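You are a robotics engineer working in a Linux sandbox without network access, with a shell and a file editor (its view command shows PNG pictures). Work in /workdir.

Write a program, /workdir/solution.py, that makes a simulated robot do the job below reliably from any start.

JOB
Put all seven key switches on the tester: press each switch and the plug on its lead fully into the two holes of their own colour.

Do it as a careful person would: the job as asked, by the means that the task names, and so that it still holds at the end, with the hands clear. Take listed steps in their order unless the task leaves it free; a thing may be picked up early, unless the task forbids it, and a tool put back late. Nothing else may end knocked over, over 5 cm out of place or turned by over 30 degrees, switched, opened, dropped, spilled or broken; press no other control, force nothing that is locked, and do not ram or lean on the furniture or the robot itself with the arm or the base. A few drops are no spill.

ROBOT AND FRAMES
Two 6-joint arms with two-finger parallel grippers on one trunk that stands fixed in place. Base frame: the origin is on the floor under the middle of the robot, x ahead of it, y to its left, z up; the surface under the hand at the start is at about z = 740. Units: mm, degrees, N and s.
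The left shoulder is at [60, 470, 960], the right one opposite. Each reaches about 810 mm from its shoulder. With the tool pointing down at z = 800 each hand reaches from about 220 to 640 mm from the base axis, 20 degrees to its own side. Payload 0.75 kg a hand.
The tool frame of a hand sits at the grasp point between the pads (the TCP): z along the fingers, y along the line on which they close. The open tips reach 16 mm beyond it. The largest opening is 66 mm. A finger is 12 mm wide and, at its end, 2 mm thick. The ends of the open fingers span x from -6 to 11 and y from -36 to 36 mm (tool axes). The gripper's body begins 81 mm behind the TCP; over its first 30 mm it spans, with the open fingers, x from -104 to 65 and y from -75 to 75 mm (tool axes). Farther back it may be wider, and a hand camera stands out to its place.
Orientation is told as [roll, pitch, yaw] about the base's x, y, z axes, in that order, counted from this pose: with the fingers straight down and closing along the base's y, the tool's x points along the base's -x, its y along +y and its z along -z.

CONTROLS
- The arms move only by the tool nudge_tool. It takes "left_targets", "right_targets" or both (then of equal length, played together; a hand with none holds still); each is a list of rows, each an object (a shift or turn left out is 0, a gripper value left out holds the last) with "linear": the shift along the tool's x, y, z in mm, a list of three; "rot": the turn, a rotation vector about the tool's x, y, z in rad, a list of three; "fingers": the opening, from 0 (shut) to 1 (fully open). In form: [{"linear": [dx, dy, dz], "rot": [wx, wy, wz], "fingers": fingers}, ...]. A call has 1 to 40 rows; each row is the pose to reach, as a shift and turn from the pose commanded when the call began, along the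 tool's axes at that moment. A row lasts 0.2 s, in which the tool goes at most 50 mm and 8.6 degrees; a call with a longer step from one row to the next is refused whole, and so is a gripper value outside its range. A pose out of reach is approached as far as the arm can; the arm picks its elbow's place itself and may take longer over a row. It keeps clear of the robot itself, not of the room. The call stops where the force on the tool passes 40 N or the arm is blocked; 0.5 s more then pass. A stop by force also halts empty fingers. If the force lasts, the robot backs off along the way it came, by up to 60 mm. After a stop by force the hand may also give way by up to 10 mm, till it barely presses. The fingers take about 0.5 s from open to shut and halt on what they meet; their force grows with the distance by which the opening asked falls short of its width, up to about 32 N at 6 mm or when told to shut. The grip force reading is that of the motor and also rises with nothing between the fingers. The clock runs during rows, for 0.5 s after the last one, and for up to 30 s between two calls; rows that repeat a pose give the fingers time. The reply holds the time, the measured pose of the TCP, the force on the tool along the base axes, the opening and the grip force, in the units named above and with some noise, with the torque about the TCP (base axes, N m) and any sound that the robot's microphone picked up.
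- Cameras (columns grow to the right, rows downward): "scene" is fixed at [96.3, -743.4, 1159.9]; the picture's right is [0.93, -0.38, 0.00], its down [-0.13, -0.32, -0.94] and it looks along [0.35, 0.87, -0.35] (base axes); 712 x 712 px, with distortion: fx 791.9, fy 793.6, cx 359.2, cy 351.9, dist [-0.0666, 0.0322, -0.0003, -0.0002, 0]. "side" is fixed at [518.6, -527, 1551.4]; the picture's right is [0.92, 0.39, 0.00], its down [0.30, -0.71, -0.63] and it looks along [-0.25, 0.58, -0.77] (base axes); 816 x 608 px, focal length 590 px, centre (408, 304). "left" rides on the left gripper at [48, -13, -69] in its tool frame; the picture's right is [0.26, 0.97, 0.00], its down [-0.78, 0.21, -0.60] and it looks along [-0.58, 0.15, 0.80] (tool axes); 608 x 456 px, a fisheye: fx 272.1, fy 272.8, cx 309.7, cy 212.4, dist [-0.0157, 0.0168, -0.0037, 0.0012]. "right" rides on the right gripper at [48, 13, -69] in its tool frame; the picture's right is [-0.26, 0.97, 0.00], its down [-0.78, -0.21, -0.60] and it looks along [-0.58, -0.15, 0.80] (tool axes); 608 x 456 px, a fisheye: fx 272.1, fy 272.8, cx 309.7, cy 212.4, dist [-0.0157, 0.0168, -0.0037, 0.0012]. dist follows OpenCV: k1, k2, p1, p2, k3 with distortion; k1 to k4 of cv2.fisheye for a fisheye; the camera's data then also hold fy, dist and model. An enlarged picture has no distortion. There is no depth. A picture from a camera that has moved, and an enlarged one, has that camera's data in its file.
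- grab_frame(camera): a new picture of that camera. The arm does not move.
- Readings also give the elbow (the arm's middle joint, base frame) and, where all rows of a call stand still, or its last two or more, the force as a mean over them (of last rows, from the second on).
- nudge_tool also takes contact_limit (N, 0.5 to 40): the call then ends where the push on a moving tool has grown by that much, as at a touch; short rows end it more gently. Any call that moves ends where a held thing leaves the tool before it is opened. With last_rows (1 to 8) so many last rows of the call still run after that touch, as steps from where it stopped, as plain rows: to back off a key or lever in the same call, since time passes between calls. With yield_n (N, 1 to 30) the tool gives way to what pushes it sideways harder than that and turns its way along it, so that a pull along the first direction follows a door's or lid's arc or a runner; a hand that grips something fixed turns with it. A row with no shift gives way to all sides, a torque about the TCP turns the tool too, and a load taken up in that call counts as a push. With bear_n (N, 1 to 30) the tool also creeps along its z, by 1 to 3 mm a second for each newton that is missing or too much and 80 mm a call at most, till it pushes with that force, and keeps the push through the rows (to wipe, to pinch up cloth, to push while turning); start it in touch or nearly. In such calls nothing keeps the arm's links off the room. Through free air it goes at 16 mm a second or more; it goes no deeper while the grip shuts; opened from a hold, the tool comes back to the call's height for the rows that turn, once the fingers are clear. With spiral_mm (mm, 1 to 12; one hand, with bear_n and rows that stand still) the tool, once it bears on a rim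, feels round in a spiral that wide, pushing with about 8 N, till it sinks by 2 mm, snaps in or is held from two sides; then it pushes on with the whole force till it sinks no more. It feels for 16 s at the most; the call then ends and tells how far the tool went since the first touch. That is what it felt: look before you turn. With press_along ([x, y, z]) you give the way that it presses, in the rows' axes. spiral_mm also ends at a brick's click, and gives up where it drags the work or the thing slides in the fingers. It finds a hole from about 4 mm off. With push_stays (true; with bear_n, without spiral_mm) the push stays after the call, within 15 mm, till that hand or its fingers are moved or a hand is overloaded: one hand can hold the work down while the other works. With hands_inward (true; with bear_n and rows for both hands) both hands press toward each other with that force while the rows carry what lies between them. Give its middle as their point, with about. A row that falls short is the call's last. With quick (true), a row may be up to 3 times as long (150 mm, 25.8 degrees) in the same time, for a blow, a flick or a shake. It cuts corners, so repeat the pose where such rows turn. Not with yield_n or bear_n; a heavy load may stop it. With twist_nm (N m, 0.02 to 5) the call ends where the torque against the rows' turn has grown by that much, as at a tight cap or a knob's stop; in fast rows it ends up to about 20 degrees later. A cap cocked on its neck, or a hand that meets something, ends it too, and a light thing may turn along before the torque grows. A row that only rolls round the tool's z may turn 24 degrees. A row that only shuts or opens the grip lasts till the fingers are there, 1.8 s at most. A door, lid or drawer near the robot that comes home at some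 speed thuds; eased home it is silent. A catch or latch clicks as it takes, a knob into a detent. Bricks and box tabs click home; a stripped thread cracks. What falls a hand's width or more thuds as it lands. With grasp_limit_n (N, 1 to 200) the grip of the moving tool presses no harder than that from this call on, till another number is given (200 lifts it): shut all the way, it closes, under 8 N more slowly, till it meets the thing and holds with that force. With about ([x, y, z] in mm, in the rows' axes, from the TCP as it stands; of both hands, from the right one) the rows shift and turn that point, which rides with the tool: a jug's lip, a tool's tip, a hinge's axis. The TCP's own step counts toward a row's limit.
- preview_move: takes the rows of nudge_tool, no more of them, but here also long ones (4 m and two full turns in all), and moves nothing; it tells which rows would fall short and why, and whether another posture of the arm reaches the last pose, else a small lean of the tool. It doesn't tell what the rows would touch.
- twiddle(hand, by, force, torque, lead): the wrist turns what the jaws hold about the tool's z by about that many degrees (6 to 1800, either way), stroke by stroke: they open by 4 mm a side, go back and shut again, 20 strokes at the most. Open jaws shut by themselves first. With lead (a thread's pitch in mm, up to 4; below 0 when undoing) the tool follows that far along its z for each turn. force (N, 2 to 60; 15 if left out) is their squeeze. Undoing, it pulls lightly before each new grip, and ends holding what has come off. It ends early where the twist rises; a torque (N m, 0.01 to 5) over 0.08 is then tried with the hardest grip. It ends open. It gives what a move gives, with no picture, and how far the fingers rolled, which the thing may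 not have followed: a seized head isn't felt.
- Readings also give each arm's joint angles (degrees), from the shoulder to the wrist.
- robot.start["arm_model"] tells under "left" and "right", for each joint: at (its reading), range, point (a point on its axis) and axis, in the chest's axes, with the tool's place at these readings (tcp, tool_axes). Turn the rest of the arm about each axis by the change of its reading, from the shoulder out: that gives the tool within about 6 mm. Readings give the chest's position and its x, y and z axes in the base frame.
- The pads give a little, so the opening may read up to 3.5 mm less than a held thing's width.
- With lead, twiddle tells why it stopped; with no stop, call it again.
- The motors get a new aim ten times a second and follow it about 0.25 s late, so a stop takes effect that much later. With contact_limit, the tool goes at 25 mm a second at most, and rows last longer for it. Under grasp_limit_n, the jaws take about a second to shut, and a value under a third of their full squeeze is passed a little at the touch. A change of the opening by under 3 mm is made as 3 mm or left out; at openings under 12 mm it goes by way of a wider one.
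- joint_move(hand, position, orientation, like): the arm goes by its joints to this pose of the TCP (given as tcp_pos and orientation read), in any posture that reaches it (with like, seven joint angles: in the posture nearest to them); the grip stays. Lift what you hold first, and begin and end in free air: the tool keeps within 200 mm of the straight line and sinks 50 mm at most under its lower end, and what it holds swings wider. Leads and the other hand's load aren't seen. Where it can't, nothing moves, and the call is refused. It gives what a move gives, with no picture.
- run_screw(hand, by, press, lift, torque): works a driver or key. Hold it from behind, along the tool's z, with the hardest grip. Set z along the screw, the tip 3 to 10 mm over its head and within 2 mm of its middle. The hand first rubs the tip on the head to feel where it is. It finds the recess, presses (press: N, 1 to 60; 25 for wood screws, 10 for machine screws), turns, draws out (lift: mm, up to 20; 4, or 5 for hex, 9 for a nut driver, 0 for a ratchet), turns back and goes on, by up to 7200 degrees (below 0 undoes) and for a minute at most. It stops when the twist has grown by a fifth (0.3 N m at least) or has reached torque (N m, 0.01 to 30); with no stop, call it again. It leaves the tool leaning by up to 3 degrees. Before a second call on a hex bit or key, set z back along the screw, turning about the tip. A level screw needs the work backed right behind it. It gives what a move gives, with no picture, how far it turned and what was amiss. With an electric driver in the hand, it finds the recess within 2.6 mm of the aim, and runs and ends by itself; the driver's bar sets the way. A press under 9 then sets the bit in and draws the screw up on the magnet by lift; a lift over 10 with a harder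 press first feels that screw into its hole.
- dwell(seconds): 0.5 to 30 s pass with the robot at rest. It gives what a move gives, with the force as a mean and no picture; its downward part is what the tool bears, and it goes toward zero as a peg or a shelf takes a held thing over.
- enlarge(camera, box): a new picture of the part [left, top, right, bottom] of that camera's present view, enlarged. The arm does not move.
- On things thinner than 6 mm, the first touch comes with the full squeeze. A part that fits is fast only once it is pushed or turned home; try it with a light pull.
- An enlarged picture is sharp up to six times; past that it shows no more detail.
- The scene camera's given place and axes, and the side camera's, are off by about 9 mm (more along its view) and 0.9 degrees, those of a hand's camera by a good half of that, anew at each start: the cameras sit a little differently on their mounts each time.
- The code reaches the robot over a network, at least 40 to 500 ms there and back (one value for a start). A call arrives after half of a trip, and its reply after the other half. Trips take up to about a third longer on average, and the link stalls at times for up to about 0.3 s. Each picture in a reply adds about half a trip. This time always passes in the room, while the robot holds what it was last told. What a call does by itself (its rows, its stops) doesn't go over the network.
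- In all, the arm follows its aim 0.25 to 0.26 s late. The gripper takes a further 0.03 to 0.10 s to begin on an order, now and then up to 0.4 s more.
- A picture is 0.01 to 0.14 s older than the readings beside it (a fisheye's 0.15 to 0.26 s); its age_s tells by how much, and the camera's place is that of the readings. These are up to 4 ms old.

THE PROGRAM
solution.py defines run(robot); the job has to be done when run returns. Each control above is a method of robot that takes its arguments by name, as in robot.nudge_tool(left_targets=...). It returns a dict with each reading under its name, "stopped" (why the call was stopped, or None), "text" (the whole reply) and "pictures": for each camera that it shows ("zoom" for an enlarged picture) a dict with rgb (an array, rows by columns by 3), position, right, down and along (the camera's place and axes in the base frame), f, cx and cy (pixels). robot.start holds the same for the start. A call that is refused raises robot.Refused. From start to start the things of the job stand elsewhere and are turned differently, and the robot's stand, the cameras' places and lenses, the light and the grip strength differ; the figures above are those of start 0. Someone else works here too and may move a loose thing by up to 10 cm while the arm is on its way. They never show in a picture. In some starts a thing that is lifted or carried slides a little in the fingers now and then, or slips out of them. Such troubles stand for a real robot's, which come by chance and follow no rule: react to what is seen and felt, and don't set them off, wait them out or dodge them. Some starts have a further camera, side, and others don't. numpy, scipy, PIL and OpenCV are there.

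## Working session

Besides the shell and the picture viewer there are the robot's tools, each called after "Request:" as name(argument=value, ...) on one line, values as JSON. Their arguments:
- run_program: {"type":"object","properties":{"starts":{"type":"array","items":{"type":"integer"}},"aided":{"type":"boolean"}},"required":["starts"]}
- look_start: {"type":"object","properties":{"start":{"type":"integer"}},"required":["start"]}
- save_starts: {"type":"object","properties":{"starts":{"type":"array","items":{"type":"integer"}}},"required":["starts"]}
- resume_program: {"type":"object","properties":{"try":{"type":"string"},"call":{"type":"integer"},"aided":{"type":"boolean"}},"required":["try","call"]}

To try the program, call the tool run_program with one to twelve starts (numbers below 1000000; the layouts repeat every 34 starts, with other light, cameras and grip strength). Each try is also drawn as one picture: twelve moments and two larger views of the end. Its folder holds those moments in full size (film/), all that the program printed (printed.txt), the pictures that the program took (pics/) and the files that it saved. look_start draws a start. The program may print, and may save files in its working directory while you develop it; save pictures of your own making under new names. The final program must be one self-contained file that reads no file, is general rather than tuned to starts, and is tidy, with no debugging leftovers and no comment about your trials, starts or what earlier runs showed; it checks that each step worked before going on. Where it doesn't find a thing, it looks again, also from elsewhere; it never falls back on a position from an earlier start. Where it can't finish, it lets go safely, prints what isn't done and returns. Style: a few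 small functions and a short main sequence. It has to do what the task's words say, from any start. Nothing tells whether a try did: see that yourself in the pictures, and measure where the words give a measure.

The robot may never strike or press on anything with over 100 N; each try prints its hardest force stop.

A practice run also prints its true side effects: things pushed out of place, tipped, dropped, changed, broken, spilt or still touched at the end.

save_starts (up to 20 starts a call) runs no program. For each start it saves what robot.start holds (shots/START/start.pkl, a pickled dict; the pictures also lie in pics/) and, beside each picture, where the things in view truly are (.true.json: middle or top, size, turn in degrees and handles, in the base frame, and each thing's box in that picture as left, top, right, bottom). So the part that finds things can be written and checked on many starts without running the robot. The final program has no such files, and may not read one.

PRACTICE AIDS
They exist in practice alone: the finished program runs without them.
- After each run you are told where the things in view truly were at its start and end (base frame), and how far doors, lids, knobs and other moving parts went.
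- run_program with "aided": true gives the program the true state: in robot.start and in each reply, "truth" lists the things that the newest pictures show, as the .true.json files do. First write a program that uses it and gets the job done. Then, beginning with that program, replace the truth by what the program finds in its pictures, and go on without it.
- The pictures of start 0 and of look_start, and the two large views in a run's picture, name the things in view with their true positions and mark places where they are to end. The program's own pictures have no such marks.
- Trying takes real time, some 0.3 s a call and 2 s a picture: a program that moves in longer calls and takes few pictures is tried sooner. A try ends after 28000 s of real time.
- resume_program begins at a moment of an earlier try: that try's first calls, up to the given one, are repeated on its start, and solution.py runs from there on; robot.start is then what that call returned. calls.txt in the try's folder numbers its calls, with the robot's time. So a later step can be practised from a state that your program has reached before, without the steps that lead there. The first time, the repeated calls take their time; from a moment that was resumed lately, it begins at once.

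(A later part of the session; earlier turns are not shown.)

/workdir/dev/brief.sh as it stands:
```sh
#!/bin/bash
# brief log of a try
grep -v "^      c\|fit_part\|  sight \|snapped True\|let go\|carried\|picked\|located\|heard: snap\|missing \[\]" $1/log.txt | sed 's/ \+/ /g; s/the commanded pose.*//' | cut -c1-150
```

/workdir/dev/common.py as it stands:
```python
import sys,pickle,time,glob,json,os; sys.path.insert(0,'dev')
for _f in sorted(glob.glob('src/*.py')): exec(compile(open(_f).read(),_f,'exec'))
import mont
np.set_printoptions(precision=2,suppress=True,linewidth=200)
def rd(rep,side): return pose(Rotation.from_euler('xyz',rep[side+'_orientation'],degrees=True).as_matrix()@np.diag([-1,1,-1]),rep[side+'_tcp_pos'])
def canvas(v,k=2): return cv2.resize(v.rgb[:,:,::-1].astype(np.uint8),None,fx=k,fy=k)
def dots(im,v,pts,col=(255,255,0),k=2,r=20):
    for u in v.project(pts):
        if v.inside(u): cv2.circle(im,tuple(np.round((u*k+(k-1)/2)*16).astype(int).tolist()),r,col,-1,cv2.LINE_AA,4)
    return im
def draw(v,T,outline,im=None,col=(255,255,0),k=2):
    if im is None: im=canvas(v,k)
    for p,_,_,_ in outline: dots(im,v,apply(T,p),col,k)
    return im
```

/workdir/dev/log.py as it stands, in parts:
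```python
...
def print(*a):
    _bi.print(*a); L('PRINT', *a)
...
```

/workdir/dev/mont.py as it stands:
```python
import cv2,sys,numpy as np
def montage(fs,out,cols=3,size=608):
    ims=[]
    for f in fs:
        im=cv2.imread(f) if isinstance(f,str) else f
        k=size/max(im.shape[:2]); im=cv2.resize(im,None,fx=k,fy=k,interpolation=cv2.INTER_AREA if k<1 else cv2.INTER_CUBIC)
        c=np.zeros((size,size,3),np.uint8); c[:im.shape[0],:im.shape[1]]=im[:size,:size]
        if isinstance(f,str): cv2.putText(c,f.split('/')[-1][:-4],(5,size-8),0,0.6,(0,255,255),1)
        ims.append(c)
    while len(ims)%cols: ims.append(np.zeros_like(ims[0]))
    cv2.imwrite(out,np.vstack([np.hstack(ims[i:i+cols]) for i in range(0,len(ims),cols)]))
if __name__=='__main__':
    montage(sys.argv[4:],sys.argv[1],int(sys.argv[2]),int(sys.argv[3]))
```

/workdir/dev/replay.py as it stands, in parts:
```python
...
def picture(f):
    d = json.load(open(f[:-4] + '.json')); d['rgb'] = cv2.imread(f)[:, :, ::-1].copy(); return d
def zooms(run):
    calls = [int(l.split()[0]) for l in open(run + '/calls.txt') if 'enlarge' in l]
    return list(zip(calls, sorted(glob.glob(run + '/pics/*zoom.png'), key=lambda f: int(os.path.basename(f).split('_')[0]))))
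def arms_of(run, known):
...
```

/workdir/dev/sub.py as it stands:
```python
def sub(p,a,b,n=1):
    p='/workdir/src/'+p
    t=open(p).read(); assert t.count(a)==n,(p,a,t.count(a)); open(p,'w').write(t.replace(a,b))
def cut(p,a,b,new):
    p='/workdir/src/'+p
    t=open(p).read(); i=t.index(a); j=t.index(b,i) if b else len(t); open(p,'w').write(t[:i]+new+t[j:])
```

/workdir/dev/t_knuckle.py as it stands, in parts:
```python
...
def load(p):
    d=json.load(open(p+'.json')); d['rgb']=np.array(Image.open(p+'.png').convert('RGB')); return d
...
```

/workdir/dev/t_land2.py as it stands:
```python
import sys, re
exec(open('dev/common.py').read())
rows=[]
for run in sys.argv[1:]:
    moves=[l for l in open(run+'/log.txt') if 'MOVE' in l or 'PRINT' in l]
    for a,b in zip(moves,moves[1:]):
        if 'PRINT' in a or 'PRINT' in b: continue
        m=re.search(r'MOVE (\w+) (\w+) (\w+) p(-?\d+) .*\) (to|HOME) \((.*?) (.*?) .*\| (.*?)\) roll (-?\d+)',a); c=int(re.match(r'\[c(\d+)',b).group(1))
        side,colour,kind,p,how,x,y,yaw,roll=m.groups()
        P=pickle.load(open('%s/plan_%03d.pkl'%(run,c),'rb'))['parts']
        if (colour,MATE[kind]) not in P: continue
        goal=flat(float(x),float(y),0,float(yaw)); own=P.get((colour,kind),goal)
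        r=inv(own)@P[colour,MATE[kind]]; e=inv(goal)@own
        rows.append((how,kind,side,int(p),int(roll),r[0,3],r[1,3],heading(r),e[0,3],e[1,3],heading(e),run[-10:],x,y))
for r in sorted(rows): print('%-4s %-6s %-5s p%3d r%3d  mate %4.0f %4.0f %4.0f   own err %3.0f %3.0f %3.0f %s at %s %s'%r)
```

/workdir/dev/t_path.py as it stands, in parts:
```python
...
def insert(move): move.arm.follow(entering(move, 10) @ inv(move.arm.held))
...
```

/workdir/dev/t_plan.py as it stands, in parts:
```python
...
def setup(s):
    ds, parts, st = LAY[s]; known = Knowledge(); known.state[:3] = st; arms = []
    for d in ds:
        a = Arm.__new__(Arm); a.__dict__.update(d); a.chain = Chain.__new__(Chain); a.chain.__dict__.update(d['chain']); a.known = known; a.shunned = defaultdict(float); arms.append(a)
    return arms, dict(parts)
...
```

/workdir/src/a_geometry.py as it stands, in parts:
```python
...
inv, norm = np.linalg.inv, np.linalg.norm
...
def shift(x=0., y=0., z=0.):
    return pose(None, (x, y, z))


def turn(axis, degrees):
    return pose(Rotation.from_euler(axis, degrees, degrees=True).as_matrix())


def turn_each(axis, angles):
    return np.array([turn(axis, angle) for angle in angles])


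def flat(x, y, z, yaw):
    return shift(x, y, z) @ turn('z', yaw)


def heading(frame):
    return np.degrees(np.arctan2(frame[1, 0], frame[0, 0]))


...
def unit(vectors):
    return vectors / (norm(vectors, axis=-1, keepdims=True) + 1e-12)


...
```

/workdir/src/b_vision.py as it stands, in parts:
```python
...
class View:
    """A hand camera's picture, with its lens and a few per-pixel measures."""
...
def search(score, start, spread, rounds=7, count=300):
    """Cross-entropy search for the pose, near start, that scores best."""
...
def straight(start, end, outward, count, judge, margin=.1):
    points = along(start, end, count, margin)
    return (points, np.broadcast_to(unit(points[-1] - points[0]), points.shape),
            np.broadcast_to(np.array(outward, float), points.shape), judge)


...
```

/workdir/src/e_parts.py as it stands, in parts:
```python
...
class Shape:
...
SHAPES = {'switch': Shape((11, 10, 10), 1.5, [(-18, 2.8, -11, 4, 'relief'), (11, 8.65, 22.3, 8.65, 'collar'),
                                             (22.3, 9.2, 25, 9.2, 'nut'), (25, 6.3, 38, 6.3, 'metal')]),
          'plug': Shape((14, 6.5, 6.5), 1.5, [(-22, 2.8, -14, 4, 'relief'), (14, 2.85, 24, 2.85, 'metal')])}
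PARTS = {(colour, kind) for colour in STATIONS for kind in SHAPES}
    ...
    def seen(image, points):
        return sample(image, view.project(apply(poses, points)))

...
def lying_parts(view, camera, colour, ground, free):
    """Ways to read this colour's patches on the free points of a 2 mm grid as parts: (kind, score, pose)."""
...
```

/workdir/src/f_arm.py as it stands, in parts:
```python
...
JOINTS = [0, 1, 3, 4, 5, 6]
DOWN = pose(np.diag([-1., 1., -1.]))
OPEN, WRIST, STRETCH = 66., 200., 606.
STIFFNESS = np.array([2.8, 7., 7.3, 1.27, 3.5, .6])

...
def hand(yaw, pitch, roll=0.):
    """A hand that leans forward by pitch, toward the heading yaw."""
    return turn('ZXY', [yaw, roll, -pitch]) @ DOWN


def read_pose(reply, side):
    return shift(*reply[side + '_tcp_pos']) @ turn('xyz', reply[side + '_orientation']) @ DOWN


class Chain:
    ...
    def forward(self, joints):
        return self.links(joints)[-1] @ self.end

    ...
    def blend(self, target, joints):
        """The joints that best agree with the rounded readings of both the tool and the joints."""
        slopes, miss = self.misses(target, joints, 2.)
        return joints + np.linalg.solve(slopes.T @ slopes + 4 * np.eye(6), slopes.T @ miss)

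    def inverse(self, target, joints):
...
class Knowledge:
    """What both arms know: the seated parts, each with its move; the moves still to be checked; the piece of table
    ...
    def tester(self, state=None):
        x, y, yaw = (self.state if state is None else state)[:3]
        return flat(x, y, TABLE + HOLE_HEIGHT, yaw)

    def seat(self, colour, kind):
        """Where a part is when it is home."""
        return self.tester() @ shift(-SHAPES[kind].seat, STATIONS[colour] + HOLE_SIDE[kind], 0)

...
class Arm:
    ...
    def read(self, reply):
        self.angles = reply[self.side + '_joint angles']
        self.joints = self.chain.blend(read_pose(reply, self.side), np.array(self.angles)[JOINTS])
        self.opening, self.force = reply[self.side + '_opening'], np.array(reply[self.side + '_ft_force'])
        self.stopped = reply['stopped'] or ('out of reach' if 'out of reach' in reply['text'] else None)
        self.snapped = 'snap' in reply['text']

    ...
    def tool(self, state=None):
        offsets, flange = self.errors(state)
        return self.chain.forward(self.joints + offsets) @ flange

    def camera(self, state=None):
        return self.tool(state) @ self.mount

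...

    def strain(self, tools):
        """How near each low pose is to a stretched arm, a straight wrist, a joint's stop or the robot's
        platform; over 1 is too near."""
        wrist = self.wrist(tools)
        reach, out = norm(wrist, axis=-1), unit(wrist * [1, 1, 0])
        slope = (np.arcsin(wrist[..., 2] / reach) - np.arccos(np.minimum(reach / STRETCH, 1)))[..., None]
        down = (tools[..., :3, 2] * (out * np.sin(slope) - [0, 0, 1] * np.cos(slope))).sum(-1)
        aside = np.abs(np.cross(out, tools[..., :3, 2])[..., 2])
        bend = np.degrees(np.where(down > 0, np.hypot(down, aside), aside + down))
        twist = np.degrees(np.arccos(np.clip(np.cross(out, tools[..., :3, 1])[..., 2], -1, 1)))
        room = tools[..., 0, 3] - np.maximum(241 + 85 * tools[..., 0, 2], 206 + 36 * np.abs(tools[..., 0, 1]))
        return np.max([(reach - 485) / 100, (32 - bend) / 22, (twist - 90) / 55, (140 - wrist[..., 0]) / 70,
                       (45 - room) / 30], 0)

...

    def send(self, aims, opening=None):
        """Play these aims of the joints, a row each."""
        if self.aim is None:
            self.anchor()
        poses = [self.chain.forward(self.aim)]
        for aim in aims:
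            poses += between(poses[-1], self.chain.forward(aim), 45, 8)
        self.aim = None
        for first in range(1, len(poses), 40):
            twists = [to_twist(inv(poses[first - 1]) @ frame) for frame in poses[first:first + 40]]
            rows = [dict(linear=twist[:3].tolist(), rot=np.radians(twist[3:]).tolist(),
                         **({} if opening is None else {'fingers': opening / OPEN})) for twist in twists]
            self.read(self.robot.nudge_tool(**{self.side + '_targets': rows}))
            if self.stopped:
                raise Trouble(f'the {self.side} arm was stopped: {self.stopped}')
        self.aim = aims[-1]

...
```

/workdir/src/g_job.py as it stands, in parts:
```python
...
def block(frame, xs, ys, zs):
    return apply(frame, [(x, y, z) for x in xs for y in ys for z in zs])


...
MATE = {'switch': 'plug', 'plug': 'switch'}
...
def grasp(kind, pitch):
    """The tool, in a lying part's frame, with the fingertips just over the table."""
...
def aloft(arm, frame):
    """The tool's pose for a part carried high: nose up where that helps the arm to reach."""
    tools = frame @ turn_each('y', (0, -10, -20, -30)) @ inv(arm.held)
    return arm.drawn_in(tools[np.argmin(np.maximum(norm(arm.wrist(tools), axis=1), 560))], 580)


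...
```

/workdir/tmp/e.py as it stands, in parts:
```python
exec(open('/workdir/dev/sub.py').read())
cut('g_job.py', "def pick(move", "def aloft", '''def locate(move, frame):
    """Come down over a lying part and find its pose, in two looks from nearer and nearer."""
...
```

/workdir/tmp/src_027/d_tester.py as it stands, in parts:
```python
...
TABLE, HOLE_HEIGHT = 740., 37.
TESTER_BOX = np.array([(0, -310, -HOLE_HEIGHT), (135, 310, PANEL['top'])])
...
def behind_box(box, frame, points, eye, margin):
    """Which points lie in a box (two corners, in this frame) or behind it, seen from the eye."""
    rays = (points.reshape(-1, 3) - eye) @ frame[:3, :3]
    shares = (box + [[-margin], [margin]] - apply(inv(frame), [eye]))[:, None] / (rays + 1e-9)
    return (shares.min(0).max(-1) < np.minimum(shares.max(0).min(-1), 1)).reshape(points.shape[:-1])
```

```bash
cd /workdir && cat dev/replay.py dev/mk_surveys.py dev/t_s3.py; cat src/b_vision.py | sed -n 1,68p
```

```text
exec(open('dev/common.py').read())
def picture(f):
    d = json.load(open(f[:-4] + '.json')); d['rgb'] = cv2.imread(f)[:, :, ::-1].copy(); return d
def zooms(run):
    calls = [int(l.split()[0]) for l in open(run + '/calls.txt') if 'enlarge' in l]
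    return list(zip(calls, sorted(glob.glob(run + '/pics/*zoom.png'), key=lambda f: int(os.path.basename(f).split('_')[0]))))
def arms_of(run, known):
    S = pickle.load(open(run + '/sights.pkl', 'rb')); arms = {}
    for s in S:
        if s['side'] in arms: continue
        a = arms[s['side']] = Arm.__new__(Arm); a.side, a.known, a.mount, a.nominal = s['side'], known, s['mount'], s['nominal']
        a.chain = Chain.__new__(Chain); a.chain.__dict__.update(s['chain']); a.joints = s['joints']
        a.held, a.kind, a.opening, a.sighted, a.shunned = None, None, 66., None, defaultdict(float)
    return arms, S
# collect the survey pictures of tries with the cameras' poses -> tmp/surveys.pkl
exec(open('dev/replay.py').read())
out = []
for run in sys.argv[1:]:
    Z = zooms(run); known = Knowledge(); arms, S = arms_of(run, known); byc = {s['call']: s for s in S}
    for f in sorted(glob.glob(run + '/plan_*.pkl'), key=lambda f: int(f.split('_')[-1][:-4]))[:22]:
        c = int(f.split('_')[-1][:-4]); P = pickle.load(open(f, 'rb')); known.state = P['state']
        views = []
        for (call, z), side in zip([z for z in Z if z[0] <= c][-4:], ('left', 'left', 'right', 'right')):
            a = arms[side]; v = View(picture(z)); a.joints = a.chain.inverse(v.given @ inv(a.nominal), a.joints)
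            cam = known.tester() @ inv(byc[call]['pose']) if call in byc and byc[call]['count'] > 100 else a.camera()
            views.append((z, cam, a.tool()))
        out.append(dict(run=run, call=c, views=views, parts=P['parts'], seated=P['seated'], state=P['state']))
pickle.dump(out, open('tmp/surveys.pkl', 'wb')); print(len(out))
exec(open('dev/replay.py').read())
D = pickle.load(open('tmp/surveys.pkl', 'rb')); t0 = time.time(); false = []; true = []; n = 0
for d in D[::int(sys.argv[1])]:
    if d['run'][-1] == '5' and d['call'] > 570: continue
    known = Knowledge(); known.state[:3] = d['state'][:3]; wanted = PARTS - d['seated']; cands = []; n += 1
    for (z, cam, tool), (back, depth) in zip(d['views'], ((230, 10), (170, 110)) * 2):
        v = View(picture(z)); region = block(shift(tool[0, 3] + back, tool[1, 3], TABLE), (-290, depth), (-165, 165), (0,))
        xs, ys = (np.arange(low - 20, high + 20, 2) for low, high in zip(region.min(0)[:2], region.max(0)[:2]))
        ground = np.dstack(np.meshgrid(xs, ys, TABLE + 9.))
        boxes = [(TESTER_BOX, known.tester())] + [(SHAPES[key[1]].box, known.seat(*key)) for key in d['seated']]
        free = ~np.any([behind_box(*box, ground, cam[:3, 3], 4) for box in boxes], 0)
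        cands += [(colour, *f) for colour in {c for c, _ in wanted} for f in lying_parts(v, cam, colour, ground, free)]
    parts = choose_parts(cands, wanted)
    for k in wanted:
        a, b = parts.get(k), d['parts'].get(k)
        if a is None or b is None or norm((a - b)[:2, 3]) > 10 or a[:3, 0] @ b[:3, 0] < .93:
            print(d['run'][-6:], d['call'], k, *[None if f is None else (f[:2, 3].round(), round(heading(f))) for f in (a, b)])
    for c, k, s, f in cands:
        if (c, k) not in wanted: continue
        if any(f is p for p in parts.values()): true.append(s)
        elif min(norm((f - p)[:2, 3]) for (cc, _), p in d['parts'].items() if cc == c) > 25: false.append((round(s, 2), c, k, f[:2, 3].round(), d['run'][-6:], d['call']))
print('per survey', (time.time() - t0) / n, 'true', np.percentile(true, (0, 1, 5, 50)))
for w in (0, 1):
    for f in sorted([f for f in false if (f[1] == 'white') == w], key=lambda f: -f[0])[:6]: print(f)


# ---------------------------------------------------------------- pictures and model fitting

HUES = {'red': (-16, 11), 'orange': (15, 36), 'yellow': (40, 70), 'green': (105, 160),
        'blue': (200, 238), 'purple': (252, 305)}


class View:
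    """A hand camera's picture, with its lens and a few per-pixel measures."""

    def __init__(self, picture):
        self.rgb = cv2.GaussianBlur(picture['rgb'].astype(np.float32), (0, 0), .7)
        self.focal = np.array([picture['f'], picture.get('fy', picture['f'])])
        self.lens = picture['dist'] if picture.get('model') == 'fisheye' else None
        self.centre = np.array([picture['cx'], picture['cy']]) - .5
        self.given = pose(Rotation.from_matrix(
            np.array([picture['right'], picture['down'], picture['along']]).T).as_matrix(), picture['position'])
        self.hue, self.saturation, self.value = cv2.split(cv2.cvtColor(self.rgb, cv2.COLOR_RGB2HSV))
        self.grey = ramp(-self.saturation, -.36, -.22)
        self.pallor, self.tints = self.grey * self.value, {}

    def tint(self, colour):
        """How much each pixel looks like that colour, from 0 to 1."""
        if colour not in self.tints:
            if colour == 'white':
                self.tints[colour] = self.grey * ramp(self.value, 110, 170)
            else:
                low, high = HUES[colour]
                off = np.abs((self.hue - (low + high) / 2 + 180) % 360 - 180) - (high - low) / 2
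                chroma = ramp(-off, -4, 0) * self.saturation * self.value
                share = chroma / (cv2.dilate(chroma, np.ones((7, 7))) + 1)
                self.tints[colour] = ramp(self.saturation, .25, .42) * ramp(chroma, 14, 30) * ramp(share, .2, .4)
        return self.tints[colour]

    def project(self, points):
        """Pixels of points given in camera axes."""
        radius = np.hypot(points[..., 0], points[..., 1]) + 1e-9
        angle = np.minimum(np.arctan2(radius, points[..., 2]), 1.5)
        if self.lens is None:
            bent = np.tan(angle)
        else:
            square, k = angle ** 2, self.lens
            bent = angle * (1 + square * (k[0] + square * (k[1] + square * (k[2] + square * k[3]))))
        return points[..., :2] * (bent / radius)[..., None] * self.focal + self.centre

    def rays(self, pixels):
        plane = (np.asarray(pixels, float) - self.centre) / self.focal
        bent = norm(plane, axis=-1, keepdims=True) + 1e-9
        angle = np.arctan(bent)
        if self.lens is not None:
            table = np.linspace(0, 1.5, 100)
            angle = np.interp(bent, table * np.polyval(np.r_[self.lens[::-1], 1], table ** 2), table)
        return np.concatenate([plane / bent * np.sin(angle), np.cos(angle)], -1)

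    def inside(self, pixels, margin=2):
        return ((pixels >= margin) & (pixels < np.array(self.value.shape[::-1]) - 1 - margin)).all(-1)


def sample(image, pixels):
    grid = pixels.astype(np.float32).reshape(-1, pixels.shape[-2], 2)
    return cv2.remap(image, grid, None, cv2.INTER_LINEAR).reshape(pixels.shape[:-1] + image.shape[2:])


def covariance(spread):
    """A pose's covariance, from itself or from six standard deviations."""
    return np.diag(np.square(spread) + 1e-8) if np.ndim(spread) == 1 else spread
```

```bash
cd /workdir && cat > dev/t_s4.py <<'E'
exec(open('dev/replay.py').read())
for run in sys.argv[1:]:
    Z = zooms(run); known = Knowledge(); arms, S = arms_of(run, known); byc = {s['call']: s for s in S}
    plans = sorted(int(f.split('_')[-1][:-4]) for f in glob.glob(run + '/plan_*.pkl')); surv = [s['call'] for s in S if s['caller'] == 'spot_parts']
    shown = 0
    for c0, c in zip([0] + plans, plans):
        calls = [k for k in surv if c0 < k <= c]
        if len(calls) <= 4 or shown >= 2: continue
        P = pickle.load(open(run + '/plan_%03d.pkl' % c, 'rb')); known.state = P['state']; wanted = PARTS - P['seated']; cands = []; shown += 1
        zs = [z for z in Z if calls[0] - 1 <= z[0] <= c][-12:]
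        for (call, z), side, (back, depth) in zip(zs[:4], ('left', 'left', 'right', 'right'), ((230, 10), (170, 110)) * 2):
            a = arms[side]; v = View(picture(z)); a.joints = a.chain.inverse(v.given @ inv(a.nominal), byc[call]['joints'] if call in byc else a.joints)
            cam = known.tester() @ inv(byc[call]['pose']) if call in byc and byc[call]['count'] > 100 else a.camera(); tool = a.tool()
            region = block(shift(tool[0, 3] + back, tool[1, 3], TABLE), (-290, depth), (-165, 165), (0,))
            xs, ys = (np.arange(low - 20, high + 20, 2) for low, high in zip(region.min(0)[:2], region.max(0)[:2]))
            ground = np.dstack(np.meshgrid(xs, ys, TABLE + 9.))
            boxes = [(TESTER_BOX, known.tester())] + [(SHAPES[key[1]].box, known.seat(*key)) for key in P['seated']]
            free = ~np.any([behind_box(*box, ground, cam[:3, 3], 4) for box in boxes], 0)
            cands += [(colour, *f, os.path.basename(z)) for colour in {c for c, _ in wanted} for f in lying_parts(v, cam, colour, ground, free)]
        low = []
        for k, f in P['parts'].items():
            near = [(round(x[2], 2), x[4]) for x in cands if x[:2] == k and norm((x[3] - f)[:2, 3]) < 12]
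            low.append((max(near, default=(0, '')), k, f[:2, 3].round()))
        print(run[-7:], c, len(calls), sorted(low, key=lambda x: x[0])[:3])
E
python3 dev/t_s4.py runs/030_start{24,26,27,28,33}
```

```text
start24 106 11 [((0, ''), ('purple', 'plug'), array([ 252., -136.])), ((np.float64(1.12), '111_zoom.png'), ('white', 'switch'), array([487., 381.])), ((np.float64(1.27), '113_zoom.png'), ('red', 'plug'), array([ 443., -139.]))]
start24 147 11 [((np.float64(0.77), '161_zoom.png'), ('purple', 'plug'), array([264., -84.])), ((np.float64(1.14), '158_zoom.png'), ('white', 'switch'), array([485., 380.])), ((np.float64(1.27), '161_zoom.png'), ('red', 'plug'), array([ 412., -104.]))]
start26 26 7 [((np.float64(0.89), '015_zoom.png'), ('yellow', 'plug'), array([381.,   2.])), ((np.float64(0.9), '018_zoom.png'), ('white', 'plug'), array([325., 349.])), ((np.float64(0.94), '015_zoom.png'), ('yellow', 'switch'), array([363.,  48.]))]
start26 59 7 [((np.float64(0.86), '057_zoom.png'), ('yellow', 'plug'), array([380.,   2.])), ((np.float64(1.03), '063_zoom.png'), ('yellow', 'switch'), array([360.,  48.])), ((np.float64(1.21), '060_zoom.png'), ('white', 'switch'), array([457., 529.]))]
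start27 250 11 [((np.float64(1.06), '271_zoom.png'), ('yellow', 'plug'), array([289., -49.])), ((np.float64(1.1), '271_zoom.png'), ('yellow', 'switch'), array([293., -63.])), ((np.float64(1.22), '269_zoom.png'), ('orange', 'plug'), array([569., 396.]))]
start27 307 11 [((0, ''), ('yellow', 'switch'), array([ 270., -127.])), ((np.float64(1.04), '332_zoom.png'), ('yellow', 'plug'), array([296., -57.])), ((np.float64(1.22), '330_zoom.png'), ('orange', 'plug'), array([568., 395.]))]
start28 50 6 [((0, ''), ('white', 'switch'), array([435., 614.])), ((np.float64(1.1), '050_zoom.png'), ('white', 'plug'), array([422., 554.])), ((np.float64(1.29), '050_zoom.png'), ('orange', 'plug'), array([407., 340.]))]
start28 83 6 [((0, ''), ('white', 'switch'), array([435., 614.])), ((np.float64(1.15), '091_zoom.png'), ('white', 'plug'), array([422., 554.])), ((np.float64(1.3), '089_zoom.png'), ('yellow', 'plug'), array([307., 102.]))]
start33 26 6 [((np.float64(0.93), '021_zoom.png'), ('yellow', 'plug'), array([416.,  12.])), ((np.float64(1.02), '016_zoom.png'), ('yellow', 'switch'), array([409.,  65.])), ((np.float64(1.21), '018_zoom.png'), ('white', 'switch'), array([475., 495.]))]
start33 59 6 [((0, ''), ('orange', 'switch'), array([517., 621.])), ((np.float64(0.99), '060_zoom.png'), ('yellow', 'plug'), array([416.,  12.])), ((np.float64(1.06), '060_zoom.png'), ('yellow', 'switch'), array([408.,  65.]))]
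```

```bash
cd /workdir && python3 dev/mont.py tmp/m.png 2 700 runs/030_start24/pics/161_zoom.png runs/030_start26/pics/015_zoom.png runs/030_start27/pics/271_zoom.png runs/030_start27/pics/332_zoom.png; dev/brief.sh runs/030_start27 | grep MOVE | cut -c1-130 | head -12
```

```text
[c18 t35 f8] MOVE left orange switch p15 cost 0.42 (420 209 750 | 30) to (573 447 750 | 0) roll 0
[c44 t91 f14] MOVE right red switch p10 cost 0.31 (401 -131 750 | 24) to (353 -73 750 | -20) roll 0
[c68 t144 f20] MOVE left red switch p40 cost 0.37 (353 -72 750 | -22) HOME (499 234 777 | -1) roll 15
[c104 t214 f30] MOVE left red plug p15 cost 0.07 (477 170 746 | -22) HOME (510 193 777 | -1) roll 0
[c138 t269 f40] MOVE left white switch p10 cost 0.31 (435 347 750 | 3) HOME (498 149 777 | -1) roll 0
[c174 t337 f50] MOVE left white plug p25 cost 0.22 (488 88 747 | -5) HOME (508 109 777 | -1) roll 0
[c208 t391 f60] MOVE left yellow switch p10 cost 1.43 (456 11 750 | -20) to (293 -53 750 | 40) roll 0
[c250 t475 f74] MOVE right green switch p30 cost 0.82 (345 -223 750 | 15) HOME (496 65 777 | -1) roll 25
[c307 t585 f92] MOVE left green plug p20 cost 0.71 (473 3 746 | -27) HOME (507 25 777 | -1) roll -10
[c359 t673 f110] MOVE left orange switch p25 cost 0.65 (573 447 750 | -9) HOME (495 -19 777 | -1) roll -20
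[c416 t783 f128] MOVE right orange plug p40 cost 0.17 (492 -74 746 | -4) HOME (505 -60 777 | -1) roll 10
[c466 t865 f146] MOVE right blue switch p10 cost 0.04 (441 -322 750 | -25) HOME (493 -103 777 | -1) roll 25
```

View /workdir/tmp/m.png

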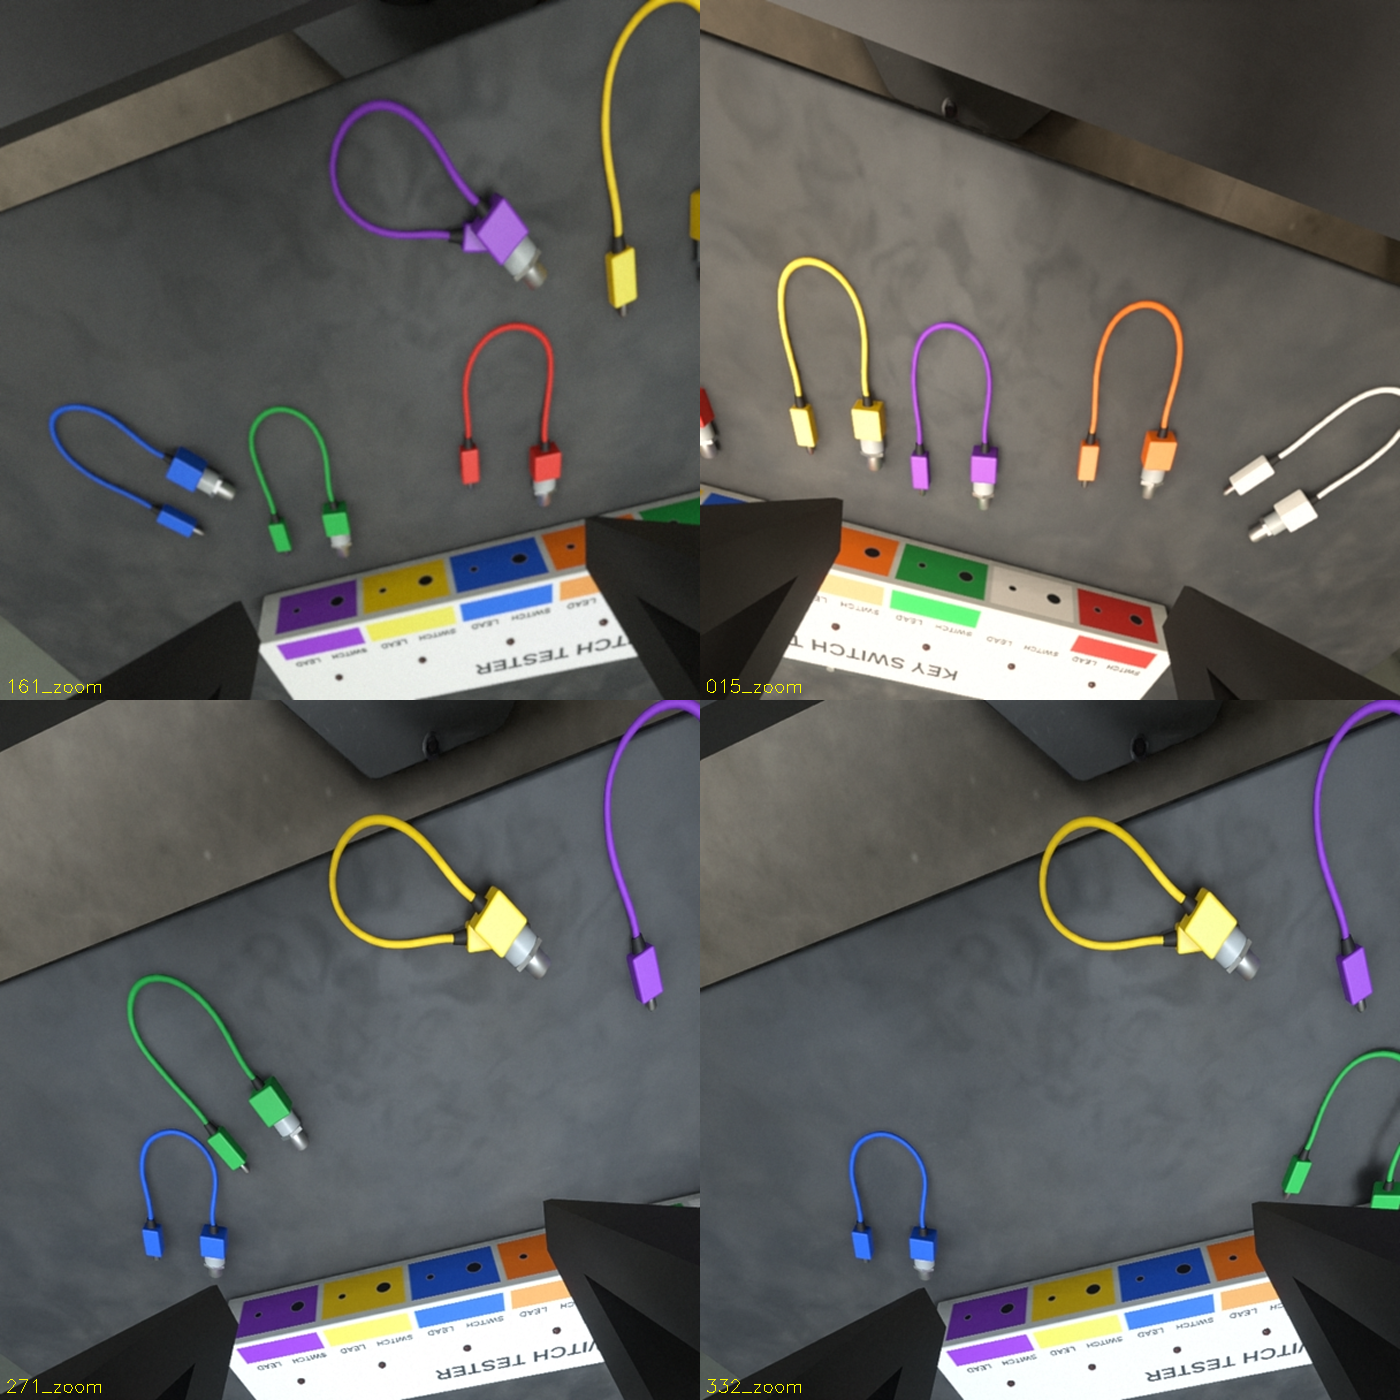

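```bash
cd /workdir && python3 dev/t_land2.py runs/028_* runs/030_* runs/029_start2* > tmp/land.txt; wc -l tmp/land.txt; python3 - <<'E'
import re,numpy as np
rows=[]
for l in open('/workdir/tmp/land.txt'):
    m=re.match(r'(\w+) +(\w+) +(\w+) +p *(-?\d+) r *(-?\d+) +mate +(-?\d+) +(-?\d+) +(-?\d+)',l); rows.append((m.groups(),l))
for how in ('HOME','to'):
  for side in ('left','right'):
    a=np.array([[float(x) for x in g[5:]] for g,l in rows if g[0]==how and g[2]==side and g[1]=='switch'])
    print(how,side,len(a),np.percentile(a,[0,5,50,95,100],axis=0).T.round().tolist())
for g,l in rows:
    if float(g[6])>-45 or float(g[6])<-85 or abs(float(g[7]))>40 or g[1]=='plug': print(l.rstrip())
E
```

```text
300 tmp/land.txt
HOME left 69 [[-50.0, -29.0, -11.0, 1.0, 3.0], [-76.0, -67.0, -61.0, -44.0, -10.0], [-47.0, -27.0, -13.0, 7.0, 25.0]]
HOME right 66 [[-75.0, -29.0, -18.0, -8.0, 1.0], [-122.0, -68.0, -64.0, -55.0, 27.0], [-92.0, -31.0, -18.0, -3.0, 122.0]]
to left 127 [[-48.0, -10.0, -3.0, 7.0, 16.0], [-69.0, -62.0, -48.0, -38.0, 12.0], [-132.0, -9.0, 4.0, 16.0, 32.0]]
to right 34 [[-24.0, -15.0, -8.0, -0.0, 1.0], [-118.0, -62.0, -57.0, -44.0, -42.0], [-49.0, -11.0, 0.0, 12.0, 18.0]]
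HOME switch left  p  5 r -5  mate   -0  -43    3   own err   0   0  -0 30_start26 at 439 63
HOME switch left  p  5 r  0  mate  -37  -16  -47   own err   0   0  -0 29_start20 at 463 263
HOME switch left  p 30 r-15  mate  -23  -10  -23   own err   0   0   0 29_start21 at 480 34
HOME switch left  p 30 r  0  mate  -39  -76  -42   own err   0   0  -0 29_start20 at 477 96
HOME switch left  p 35 r-20  mate    3  -31   25   own err   0   0  -0 29_start20 at 492 -72
HOME switch right p  5 r  0  mate  -75 -122  -92   own err   0   0  -0 28_start13 at 454 -272
HOME switch right p  5 r 25  mate  -29  -42   -8   own err   0   0   0 30_start24 at 468 8
HOME switch right p 30 r-10  mate    1  -37   14   own err  -0   0   0 30_start27 at 490 -271
HOME switch right p 40 r -5  mate  -74   27  122   own err   0  -0   0 29_start21 at 489 -135
to   plug   left  p-10 r  0  mate   -8   64   -6   own err   5  -5  17 028_start5 at 281 101
to   plug   left  p  0 r  0  mate  -13   68   17   own err   3   1   7 29_start20 at 343 50
to   plug   right p 10 r  0  mate   -0   65   -7   own err   2  -7  40 28_start13 at 491 -568
to   plug   right p 20 r  0  mate  -37    5   44   own err   1  15 -28 028_start5 at 341 -239
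to   switch left  p-15 r  0  mate  -48  -49 -132   own err   2  -4 -11 30_start24 at 266 -68
to   switch left  p-10 r  0  mate  -19  -23  -22   own err   2  -1  -6 28_start13 at 291 492
to   switch left  p-10 r  0  mate   -5  -42    2   own err   4  -2  -3 28_start18 at 272 58
to   switch left  p-10 r  0  mate   -4  -38   10   own err   2   1  -5 28_start15 at 276 388
to   switch left  p -5 r  0  mate   -4  -40   10   own err   2   1  -3 28_start18 at 272 18
to   switch left  p  0 r  0  mate  -15  -20  -42   own err   3 -12   6 28_start13 at 291 -8
to   switch left  p  0 r  0  mate   -5  -36   10   own err  -1  -1  -3 28_start16 at 303 13
to   switch left  p  0 r  0  mate   -0  -38   13   own err  -0   0  -6 28_start11 at 522 521
to   switch left  p  5 r  0  mate    9  -33   22   own err   0   2 -12 30_start33 at 336 -20
to   switch left  p 10 r  0  mate    1  -44    8   own err   2   1  -5 28_start10 at 511 293
to   switch left  p 10 r  0  mate    3  -43   15   own err   1   0  -6 28_start10 at 511 293
to   switch left  p 10 r  0  mate    3  -42   12   own err   1   0  -7 28_start10 at 511 293
to   switch left  p 10 r  0  mate    4  -43    8   own err   1   1  -5 28_start10 at 511 293
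to   switch left  p 10 r  0  mate    5  -43    9   own err   0   1  -5 28_start10 at 511 293
to   switch left  p 10 r  0  mate    5  -42   16   own err   1   1  -6 28_start10 at 511 293
to   switch left  p 10 r  0  mate    5  -43    9   own err   1   1  -6 28_start10 at 511 293
to   switch left  p 10 r  0  mate    5  -41   20   own err   3  -1  -6 28_start10 at 511 293
to   switch left  p 10 r  0  mate    5  -43   10   own err   1   1  -5 28_start10 at 511 293
to   switch left  p 10 r  0  mate    6  -41   23   own err  -0   0  -6 28_start10 at 511 293
to   switch left  p 10 r  0  mate    6  -42    9   own err  -1   1  -5 28_start10 at 511 293
to   switch left  p 10 r  0  mate    6  -43   20   own err   1   1  -6 28_start10 at 511 293
to   switch left  p 10 r  0  mate    6  -43   12   own err   1   1  -6 28_start10 at 511 293
to   switch left  p 10 r  0  mate    7  -42   13   own err  -1   1  -5 28_start10 at 511 293
to   switch left  p 10 r  0  mate    8   12   -5   own err  -6  -8   7 30_start27 at 293 -53
to   switch left  p 10 r  0  mate    8  -42   10   own err  -1  -1  -5 28_start10 at 511 293
to   switch left  p 10 r  0  mate   11  -42   15   own err  -0   0 -10 28_start10 at 511 293
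to   switch left  p 15 r  0  mate    1  -40   10   own err  -2   2  -6 28_start16 at 583 513
to   switch left  p 20 r  0  mate    5  -41   12   own err  -4   1  -4 30_start25 at 341 57
to   switch left  p 30 r  0  mate    4  -39   13   own err   2   0  -5 28_start11 at 322 -79
to   switch left  p 30 r  0  mate   16  -26   32   own err  -1   1  -6 30_start26 at 316 -53
to   switch left  p 40 r  0  mate   -9  -41   16   own err  -1   0  -6 30_start24 at 326 492
to   switch right p 20 r  0  mate  -14  -42   10   own err  -1   2   4 028_start5 at 461 -399
to   switch right p 20 r  0  mate   -9  -43    3   own err  -1  -1   0 28_start16 at 343 13
to   switch right p 40 r  0  mate  -24 -118  -49   own err  -2   2  -2 28_start13 at 411 -308
```

```bash
cd /workdir && cat > dev/t_land3.py <<'E'
import re
exec(open('dev/t_plan.py').read().split("def simulate")[0])
arms, _ = setup(0); A = {a.side: a for a in arms}; rows = []; seen = set()
for run in sys.argv[1:]:
    moves = [l for l in open(run + '/log.txt') if 'MOVE' in l or 'PRINT' in l]
    for a, b in zip(moves, moves[1:]):
        if 'PRINT' in a or 'PRINT' in b: continue
        m = re.search(r'MOVE (\w+) (\w+) (\w+) p(-?\d+) .*\) (to|HOME) \((.*?) (.*?) .*\| (.*?)\) roll (-?\d+)', a); c = int(re.match(r'\[c(\d+)', b).group(1))
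        side, colour, kind, p, how, x, y, yaw, roll = m.groups()
        P = pickle.load(open('%s/plan_%03d.pkl' % (run, c), 'rb'))['parts']
        if (colour, MATE[kind]) not in P or kind != 'switch' or (run, x, y) in seen: continue
        seen.add((run, x, y))
        goal = flat(float(x), float(y), TABLE, float(yaw)); r = inv(goal) @ P[colour, MATE[kind]]
        arm = A[side]; arm.held = inv(grasp(kind, int(p))); aside = 44 if how == 'to' else 28 + .9 * int(roll)
        want = goal @ shift(52, -aside, 255) @ turn('x', int(roll)); got = aloft(arm, want) @ arm.held
        d = (inv(goal) @ got)[:2, 3] - (52, -aside)
        rows.append((how, side, int(p), int(roll), *d, np.degrees(np.arcsin(got[2, 0])), r[0, 3], r[1, 3], heading(r), run[-10:], x, y, yaw))
for r in sorted(rows, key=lambda r: (r[0], r[5])):
    if abs(r[5]) > 8 or r[8] > -45: print('%-4s %-5s p%3d r%3d drawn %4.0f %4.0f nose %2.0f  mate %4.0f %4.0f %4.0f %s at %s %s %s' % r)
for how in ('to', 'HOME'):
    for side in A:
        a = np.array([r[7:10] for r in rows if r[:2] == (how, side) and abs(r[5]) < 3]); print(how, side, len(a), np.median(a, 0), a.std(0))
E
python3 dev/t_land3.py runs/028_* runs/030_*
```

```text
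HOME right p  5 r 25 drawn    0    0 nose 18  mate  -29  -42   -8 30_start24 at 468 8 0
HOME right p 30 r-10 drawn    0    0 nose -0  mate    1  -37   14 30_start27 at 490 -271 -1
HOME left  p 20 r-20 drawn   -0    0 nose 28  mate    2  -45    8 28_start14 at 486 -20 1
HOME left  p  5 r -5 drawn    0    0 nose 30  mate   -0  -43    3 30_start26 at 439 63 -2
to   left  p 40 r  0 drawn    0   -0 nose -0  mate  -14  -40   10 30_start24 at 326 492 -40
to   left  p  0 r  0 drawn    0    0 nose 10  mate   -5  -38    7 28_start11 at 522 521 0
to   left  p-10 r  0 drawn    0    0 nose  0  mate  -20  -23  -29 28_start13 at 291 492 0
to   right p 15 r  0 drawn    0    0 nose 30  mate   -5  -43   12 28_start13 at 291 92 20
to   left  p-10 r  0 drawn    0    0 nose  0  mate   -6  -37    5 28_start15 at 276 388 0
to   left  p 15 r  0 drawn    0    0 nose 10  mate   -4  -38    5 28_start16 at 583 513 0
to   right p 20 r  0 drawn    0    0 nose 10  mate  -10  -43    4 28_start16 at 343 13 0
to   left  p -5 r  0 drawn    0    0 nose 30  mate   -4  -39    8 28_start18 at 272 18 0
to   left  p-10 r  0 drawn    0    0 nose 30  mate   -4  -43   -2 28_start18 at 272 58 0
to   right p 20 r  0 drawn    0    0 nose -0  mate  -12  -41   14 028_start5 at 461 -399 0
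to   left  p 30 r  0 drawn    0    0 nose 30  mate    3  -39    8 28_start11 at 322 -79 -40
to   left  p  5 r  0 drawn   -4    8 nose 30  mate   -4  -48   -3 30_start22 at 350 11 0
to   left  p 20 r  0 drawn    3    9 nose 30  mate   -1  -40    8 30_start25 at 341 57 40
to   left  p  0 r  0 drawn   -5   14 nose 30  mate   -9  -34  -37 28_start13 at 291 -8 0
to   left  p 30 r  0 drawn   -4   18 nose 30  mate   12  -27   26 30_start26 at 316 -53 0
to   left  p  0 r  0 drawn    3   26 nose  0  mate   -8  -36    7 28_start16 at 303 13 40
to   left  p  5 r  0 drawn  -12   30 nose 30  mate    2  -33   10 30_start33 at 336 -20 0
to   left  p-15 r  0 drawn    9   63 nose  0  mate  -54  -43 -143 30_start24 at 266 -68 40
to   left  p 10 r  0 drawn   19   81 nose -0  mate   -0    5    2 30_start27 at 293 -53 40
to left 45 [ -9.57 -50.89  -4.39] [5.97 7.98 7.33]
to right 32 [-12.92 -55.12  -4.31] [ 4.07 12.33 10.83]
HOME left 59 [-10.29 -61.41 -12.63] [8.86 5.58 9.86]
HOME right 61 [-17.67 -64.23 -18.88] [10.11  9.28 13.94]
```

```bash
cd /workdir && cat > dev/t_drop.py <<'E'
import re
exec(open('dev/common.py').read())
for run in sys.argv[1:]:
    L = [l for l in open(run + '/log.txt') if 'MOVE' in l or 'DROP' in l]
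    for i, l in enumerate(L):
        if 'DROP' not in l: continue
        colour = L[i - 1].split()[5]; out = []; prev = 'drop' + l.split()[6]; seat = None
        for j in range(i + 1, len(L)):
            if 'DROP' in L[j]:
                if L[j - 1].split()[5] == colour: break
                continue
            if prev:
                c = int(re.match(r'\[c(\d+)', L[j]).group(1)); D = pickle.load(open('%s/plan_%03d.pkl' % (run, c), 'rb')); P = D['parts']
                k = Knowledge(); k.state = D['state']
                s, p = (P.get((colour, kind), k.seat(colour, kind)) for kind in SHAPES); r = inv(s) @ p
                out.append('%s c%d (%.0f %.0f %.0f)' % (prev, c, r[0, 3], r[1, 3], heading(r))); prev = None
                if any(key[0] == colour for key in D['seated']): break
            if L[j].split()[5] == colour: prev = ('HOME' if 'HOME' in L[j] else 'side') + ('!' if ' plug ' in L[j] else '')
        print(run[-7:], colour, ' '.join(out[:6]))
E
python3 dev/t_drop.py runs/029_*
```

```text
start10 red drop1 c94 (25 -31 22) HOME c130 (-15 -65 -15)
start10 purple drop6 c216 (-15 -37 -58) HOME c980 (-39 -46 -75) side c1008 (-49 -52 -77) side c1035 (-13 -89 -35) side c1059 (-18 -57 -7) HOME c1095 (-19 -66 -20)
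start10 green drop3 c337 (-9 -42 -7) HOME c367 (8 -83 -15) HOME c411 (-24 -67 -23)
start10 blue drop8 c594 (-43 101 38) side c626 (-14 -22 -52) HOME c685 (-5 -6 -54)
start13 purple drop5 c95 (19 46 -16)
start13 white drop8 c219 (10 -28 -30) HOME c238 (10 -27 -33) HOME c257 (9 -27 -31) HOME c276 (11 -27 -32) side c305 (-5 -49 -46) side c332 (-18 -65 -59)
start13 white drop3 c529 (2 -65 -23) side! c570 (25 -27 -3) side! c598 (12 -72 -13) side! c625 (-17 -104 -41) side! c652 (-71 -126 -83) side c676 (-19 -64 4)
start13 purple drop3 c1127 (-82 86 57) side! c1155 (-124 82 76) side! c1181 (-7 -46 10) HOME c1219 (-64 -79 -48)
start15 purple drop6 c164 (-1 -66 -16)
start15 yellow drop6 c259 (-25 93 26) HOME c680 (-47 -7 -20)
start15 purple drop3 c442 (-7 -20 -26)
start15 blue drop8 c472 (-5 83 7) HOME c530 (-18 12 -38)
start19 orange drop2 c44 (20 -26 18)
start19 orange drop4 c71 (6 -67 -9) HOME c1059 (-1 -48 9)
start19 red drop8 c101 (-6 -28 -62)
start19 red drop8 c131 (29 41 -19) HOME c182 (4 4 -40)
start20 orange drop4 c43 (2 64 1) side! c424 (-7 -69 -17) HOME c460 (-39 -76 -42)
start20 purple drop1 c140 (14 -50 1)
start20 purple drop6 c167 (-8 -80 -25) side c678 (-4 -62 -6) HOME c718 (-16 -66 -9)
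start20 white drop5 c197 (-16 -21 -42) HOME c243 (-37 -17 -47)
start21 orange drop7 c44 (-16 -27 -26) HOME c454 (-23 -9 -24)
start21 red drop8 c99 (19 -29 -27) HOME c130 (9 -77 -15) HOME c166 (-16 -65 -19)
start21 yellow drop7 c296 (-3 -42 -7) HOME c600 (-74 26 122)
start21 green drop1 c321 (6 -48 -2) side c345 (-7 -62 -2) HOME c383 (-10 -64 -7)
```

```bash
cd /workdir && cp -r src tmp/src_030 && python3 - <<'E'
exec(open('dev/sub.py').read())
cut('f_arm.py', "    def strain(self, tools):", "    def send(self, aims", '''    def wrist_angles(self, tools):
        """Roughly how far the wrist is from being straight, and how far the hand is twisted, in degrees."""
        wrist = self.wrist(tools)
        reach, out = norm(wrist, axis=-1), unit(wrist * [1, 1, 0])
        slope = (np.arcsin(wrist[..., 2] / reach) - np.arccos(np.minimum(reach / STRETCH, 1)))[..., None]
        down = (tools[..., :3, 2] * (out * np.sin(slope) - [0, 0, 1] * np.cos(slope))).sum(-1)
        aside = np.abs(np.cross(out, tools[..., :3, 2])[..., 2])
        return (np.degrees(np.where(down > 0, np.hypot(down, aside), aside + down)),
                np.degrees(np.arccos(np.clip(np.cross(out, tools[..., :3, 1])[..., 2], -1, 1))))

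    def strain(self, tools):
        """How near each low pose is to a stretched arm, a straight wrist, a joint's stop or the robot's
        platform; over 1 is too near."""
        wrist, (bend, twist) = self.wrist(tools), self.wrist_angles(tools)
        room = tools[..., 0, 3] - np.maximum(241 + 85 * tools[..., 0, 2], 206 + 36 * np.abs(tools[..., 0, 1]))
        return np.max([(norm(wrist, axis=-1) - 485) / 100, (32 - bend) / 22, (twist - 90) / 55,
                       (140 - wrist[..., 0]) / 70, (45 - room) / 30], 0)

    def drawn_in(self, tool, reach=590):
        """The nearest pose in which neither the arm nor the wrist is stretched straight."""
        options = tool @ LEANS
        tool = options[np.argmax(np.minimum(self.wrist_angles(options)[0], 10))]
        wrist = self.wrist(tool)
        spare = np.sqrt(max(reach ** 2 - wrist[2] ** 2, 0)) - norm(wrist[:2])
        return shift(*unit(wrist[:2]) * min(spare, 0)) @ tool

    def anchor(self, joints):
        """Give the arm an absolute command, from which all later rows are counted."""
        self.aim, command = None, self.chain.forward(joints + self.lags.mean(0))
        angles = Rotation.from_matrix((command @ DOWN)[:3, :3]).as_euler('xyz', degrees=True)
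        try:
            self.read(self.robot.joint_move(hand=self.side, position=command[:3, 3].tolist(),
                                            orientation=angles.tolist(), like=np.insert(joints, 2, 0).tolist()))
        except self.robot.Refused:
            upward = [dict(linear=(25 * self.tool()[2, :3]).tolist())]
            self.read(self.robot.nudge_tool(**{self.side + '_targets': upward}))
            raise
        self.aim = joints + self.lags.mean(0)

''')
sub('f_arm.py', "            self.anchor()\n", "            self.anchor(self.joints)\n")
sub('f_arm.py', """        self.angles = reply[self.side + '_joint angles']
        self.joints = self.chain.blend(read_pose(reply, self.side), np.array(self.angles)[JOINTS])
""", """        self.joints = self.chain.blend(read_pose(reply, self.side), np.array(reply[self.side + '_joint angles'])[JOINTS])
""")
sub('f_arm.py', "STIFFNESS = ", "LEANS = turn_each('y', np.arange(25))\nSTIFFNESS = ")
sub('g_job.py', '''    """The tool's pose for a part carried high: nose up where that helps the arm to reach."""
    tools = frame @ turn_each('y', (0, -10, -20, -30)) @ inv(arm.held)
''', '''    """The tool's pose for a part carried high: nose up, and rolled, where that helps the arm to reach."""
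    tools = frame @ np.array([turn('XY', [roll, tilt]) for roll in (0, -10, -20, -30) for tilt in (0, -10, -20, -30)])
    tools = tools @ inv(arm.held)
''')
E
python3 - <<'E'
import os; os.chdir('/workdir')
exec(open('dev/common.py').read())
print((hand(0,40)@turn('y',10))[:3,2], hand(0,30)[:3,2], hand(0,0,-20)[:3,2], (turn('x',-20)@hand(0,0))[:3,2])
E
export OMP_NUM_THREADS=1 OPENBLAS_NUM_THREADS=1; python3 dev/t_path.py 0 "[1,3,5,7]"; python3 dev/t_land3.py runs/028_* runs/030_* | grep "^to" | tail -8
```

```text
[ 0.5   0.   -0.87] [ 0.5   0.   -0.87] [ 0.   -0.34 -0.94] [ 0.   -0.34 -0.94]
78 moves; j5 percentiles [12.38 14.42 20.74 32.28] turn miss [0. 0. 0.]
to   left  p 10 r  0 drawn   -0    0 nose  0  mate   -0    5    2 30_start27 at 293 -53 40
to   left  p  5 r  0 drawn    0    0 nose 28  mate    2  -33   10 30_start33 at 336 -20 0
to   left  p  0 r  0 drawn   -0    0 nose  0  mate   -8  -36    7 28_start16 at 303 13 40
to   left  p-15 r  0 drawn    0    0 nose -0  mate  -54  -43 -143 30_start24 at 266 -68 40
to   left  p 20 r  0 drawn    0    0 nose  0  mate   -1  -40    8 30_start25 at 341 57 40
to   left  p 30 r  0 drawn    0    0 nose 30  mate    3  -39    8 28_start11 at 322 -79 -40
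to left 53 [ -9.37 -50.1   -4.1 ] [ 9.09 11.58 21.18]
to right 32 [-12.92 -55.12  -4.31] [ 4.07 12.33 10.83]
```

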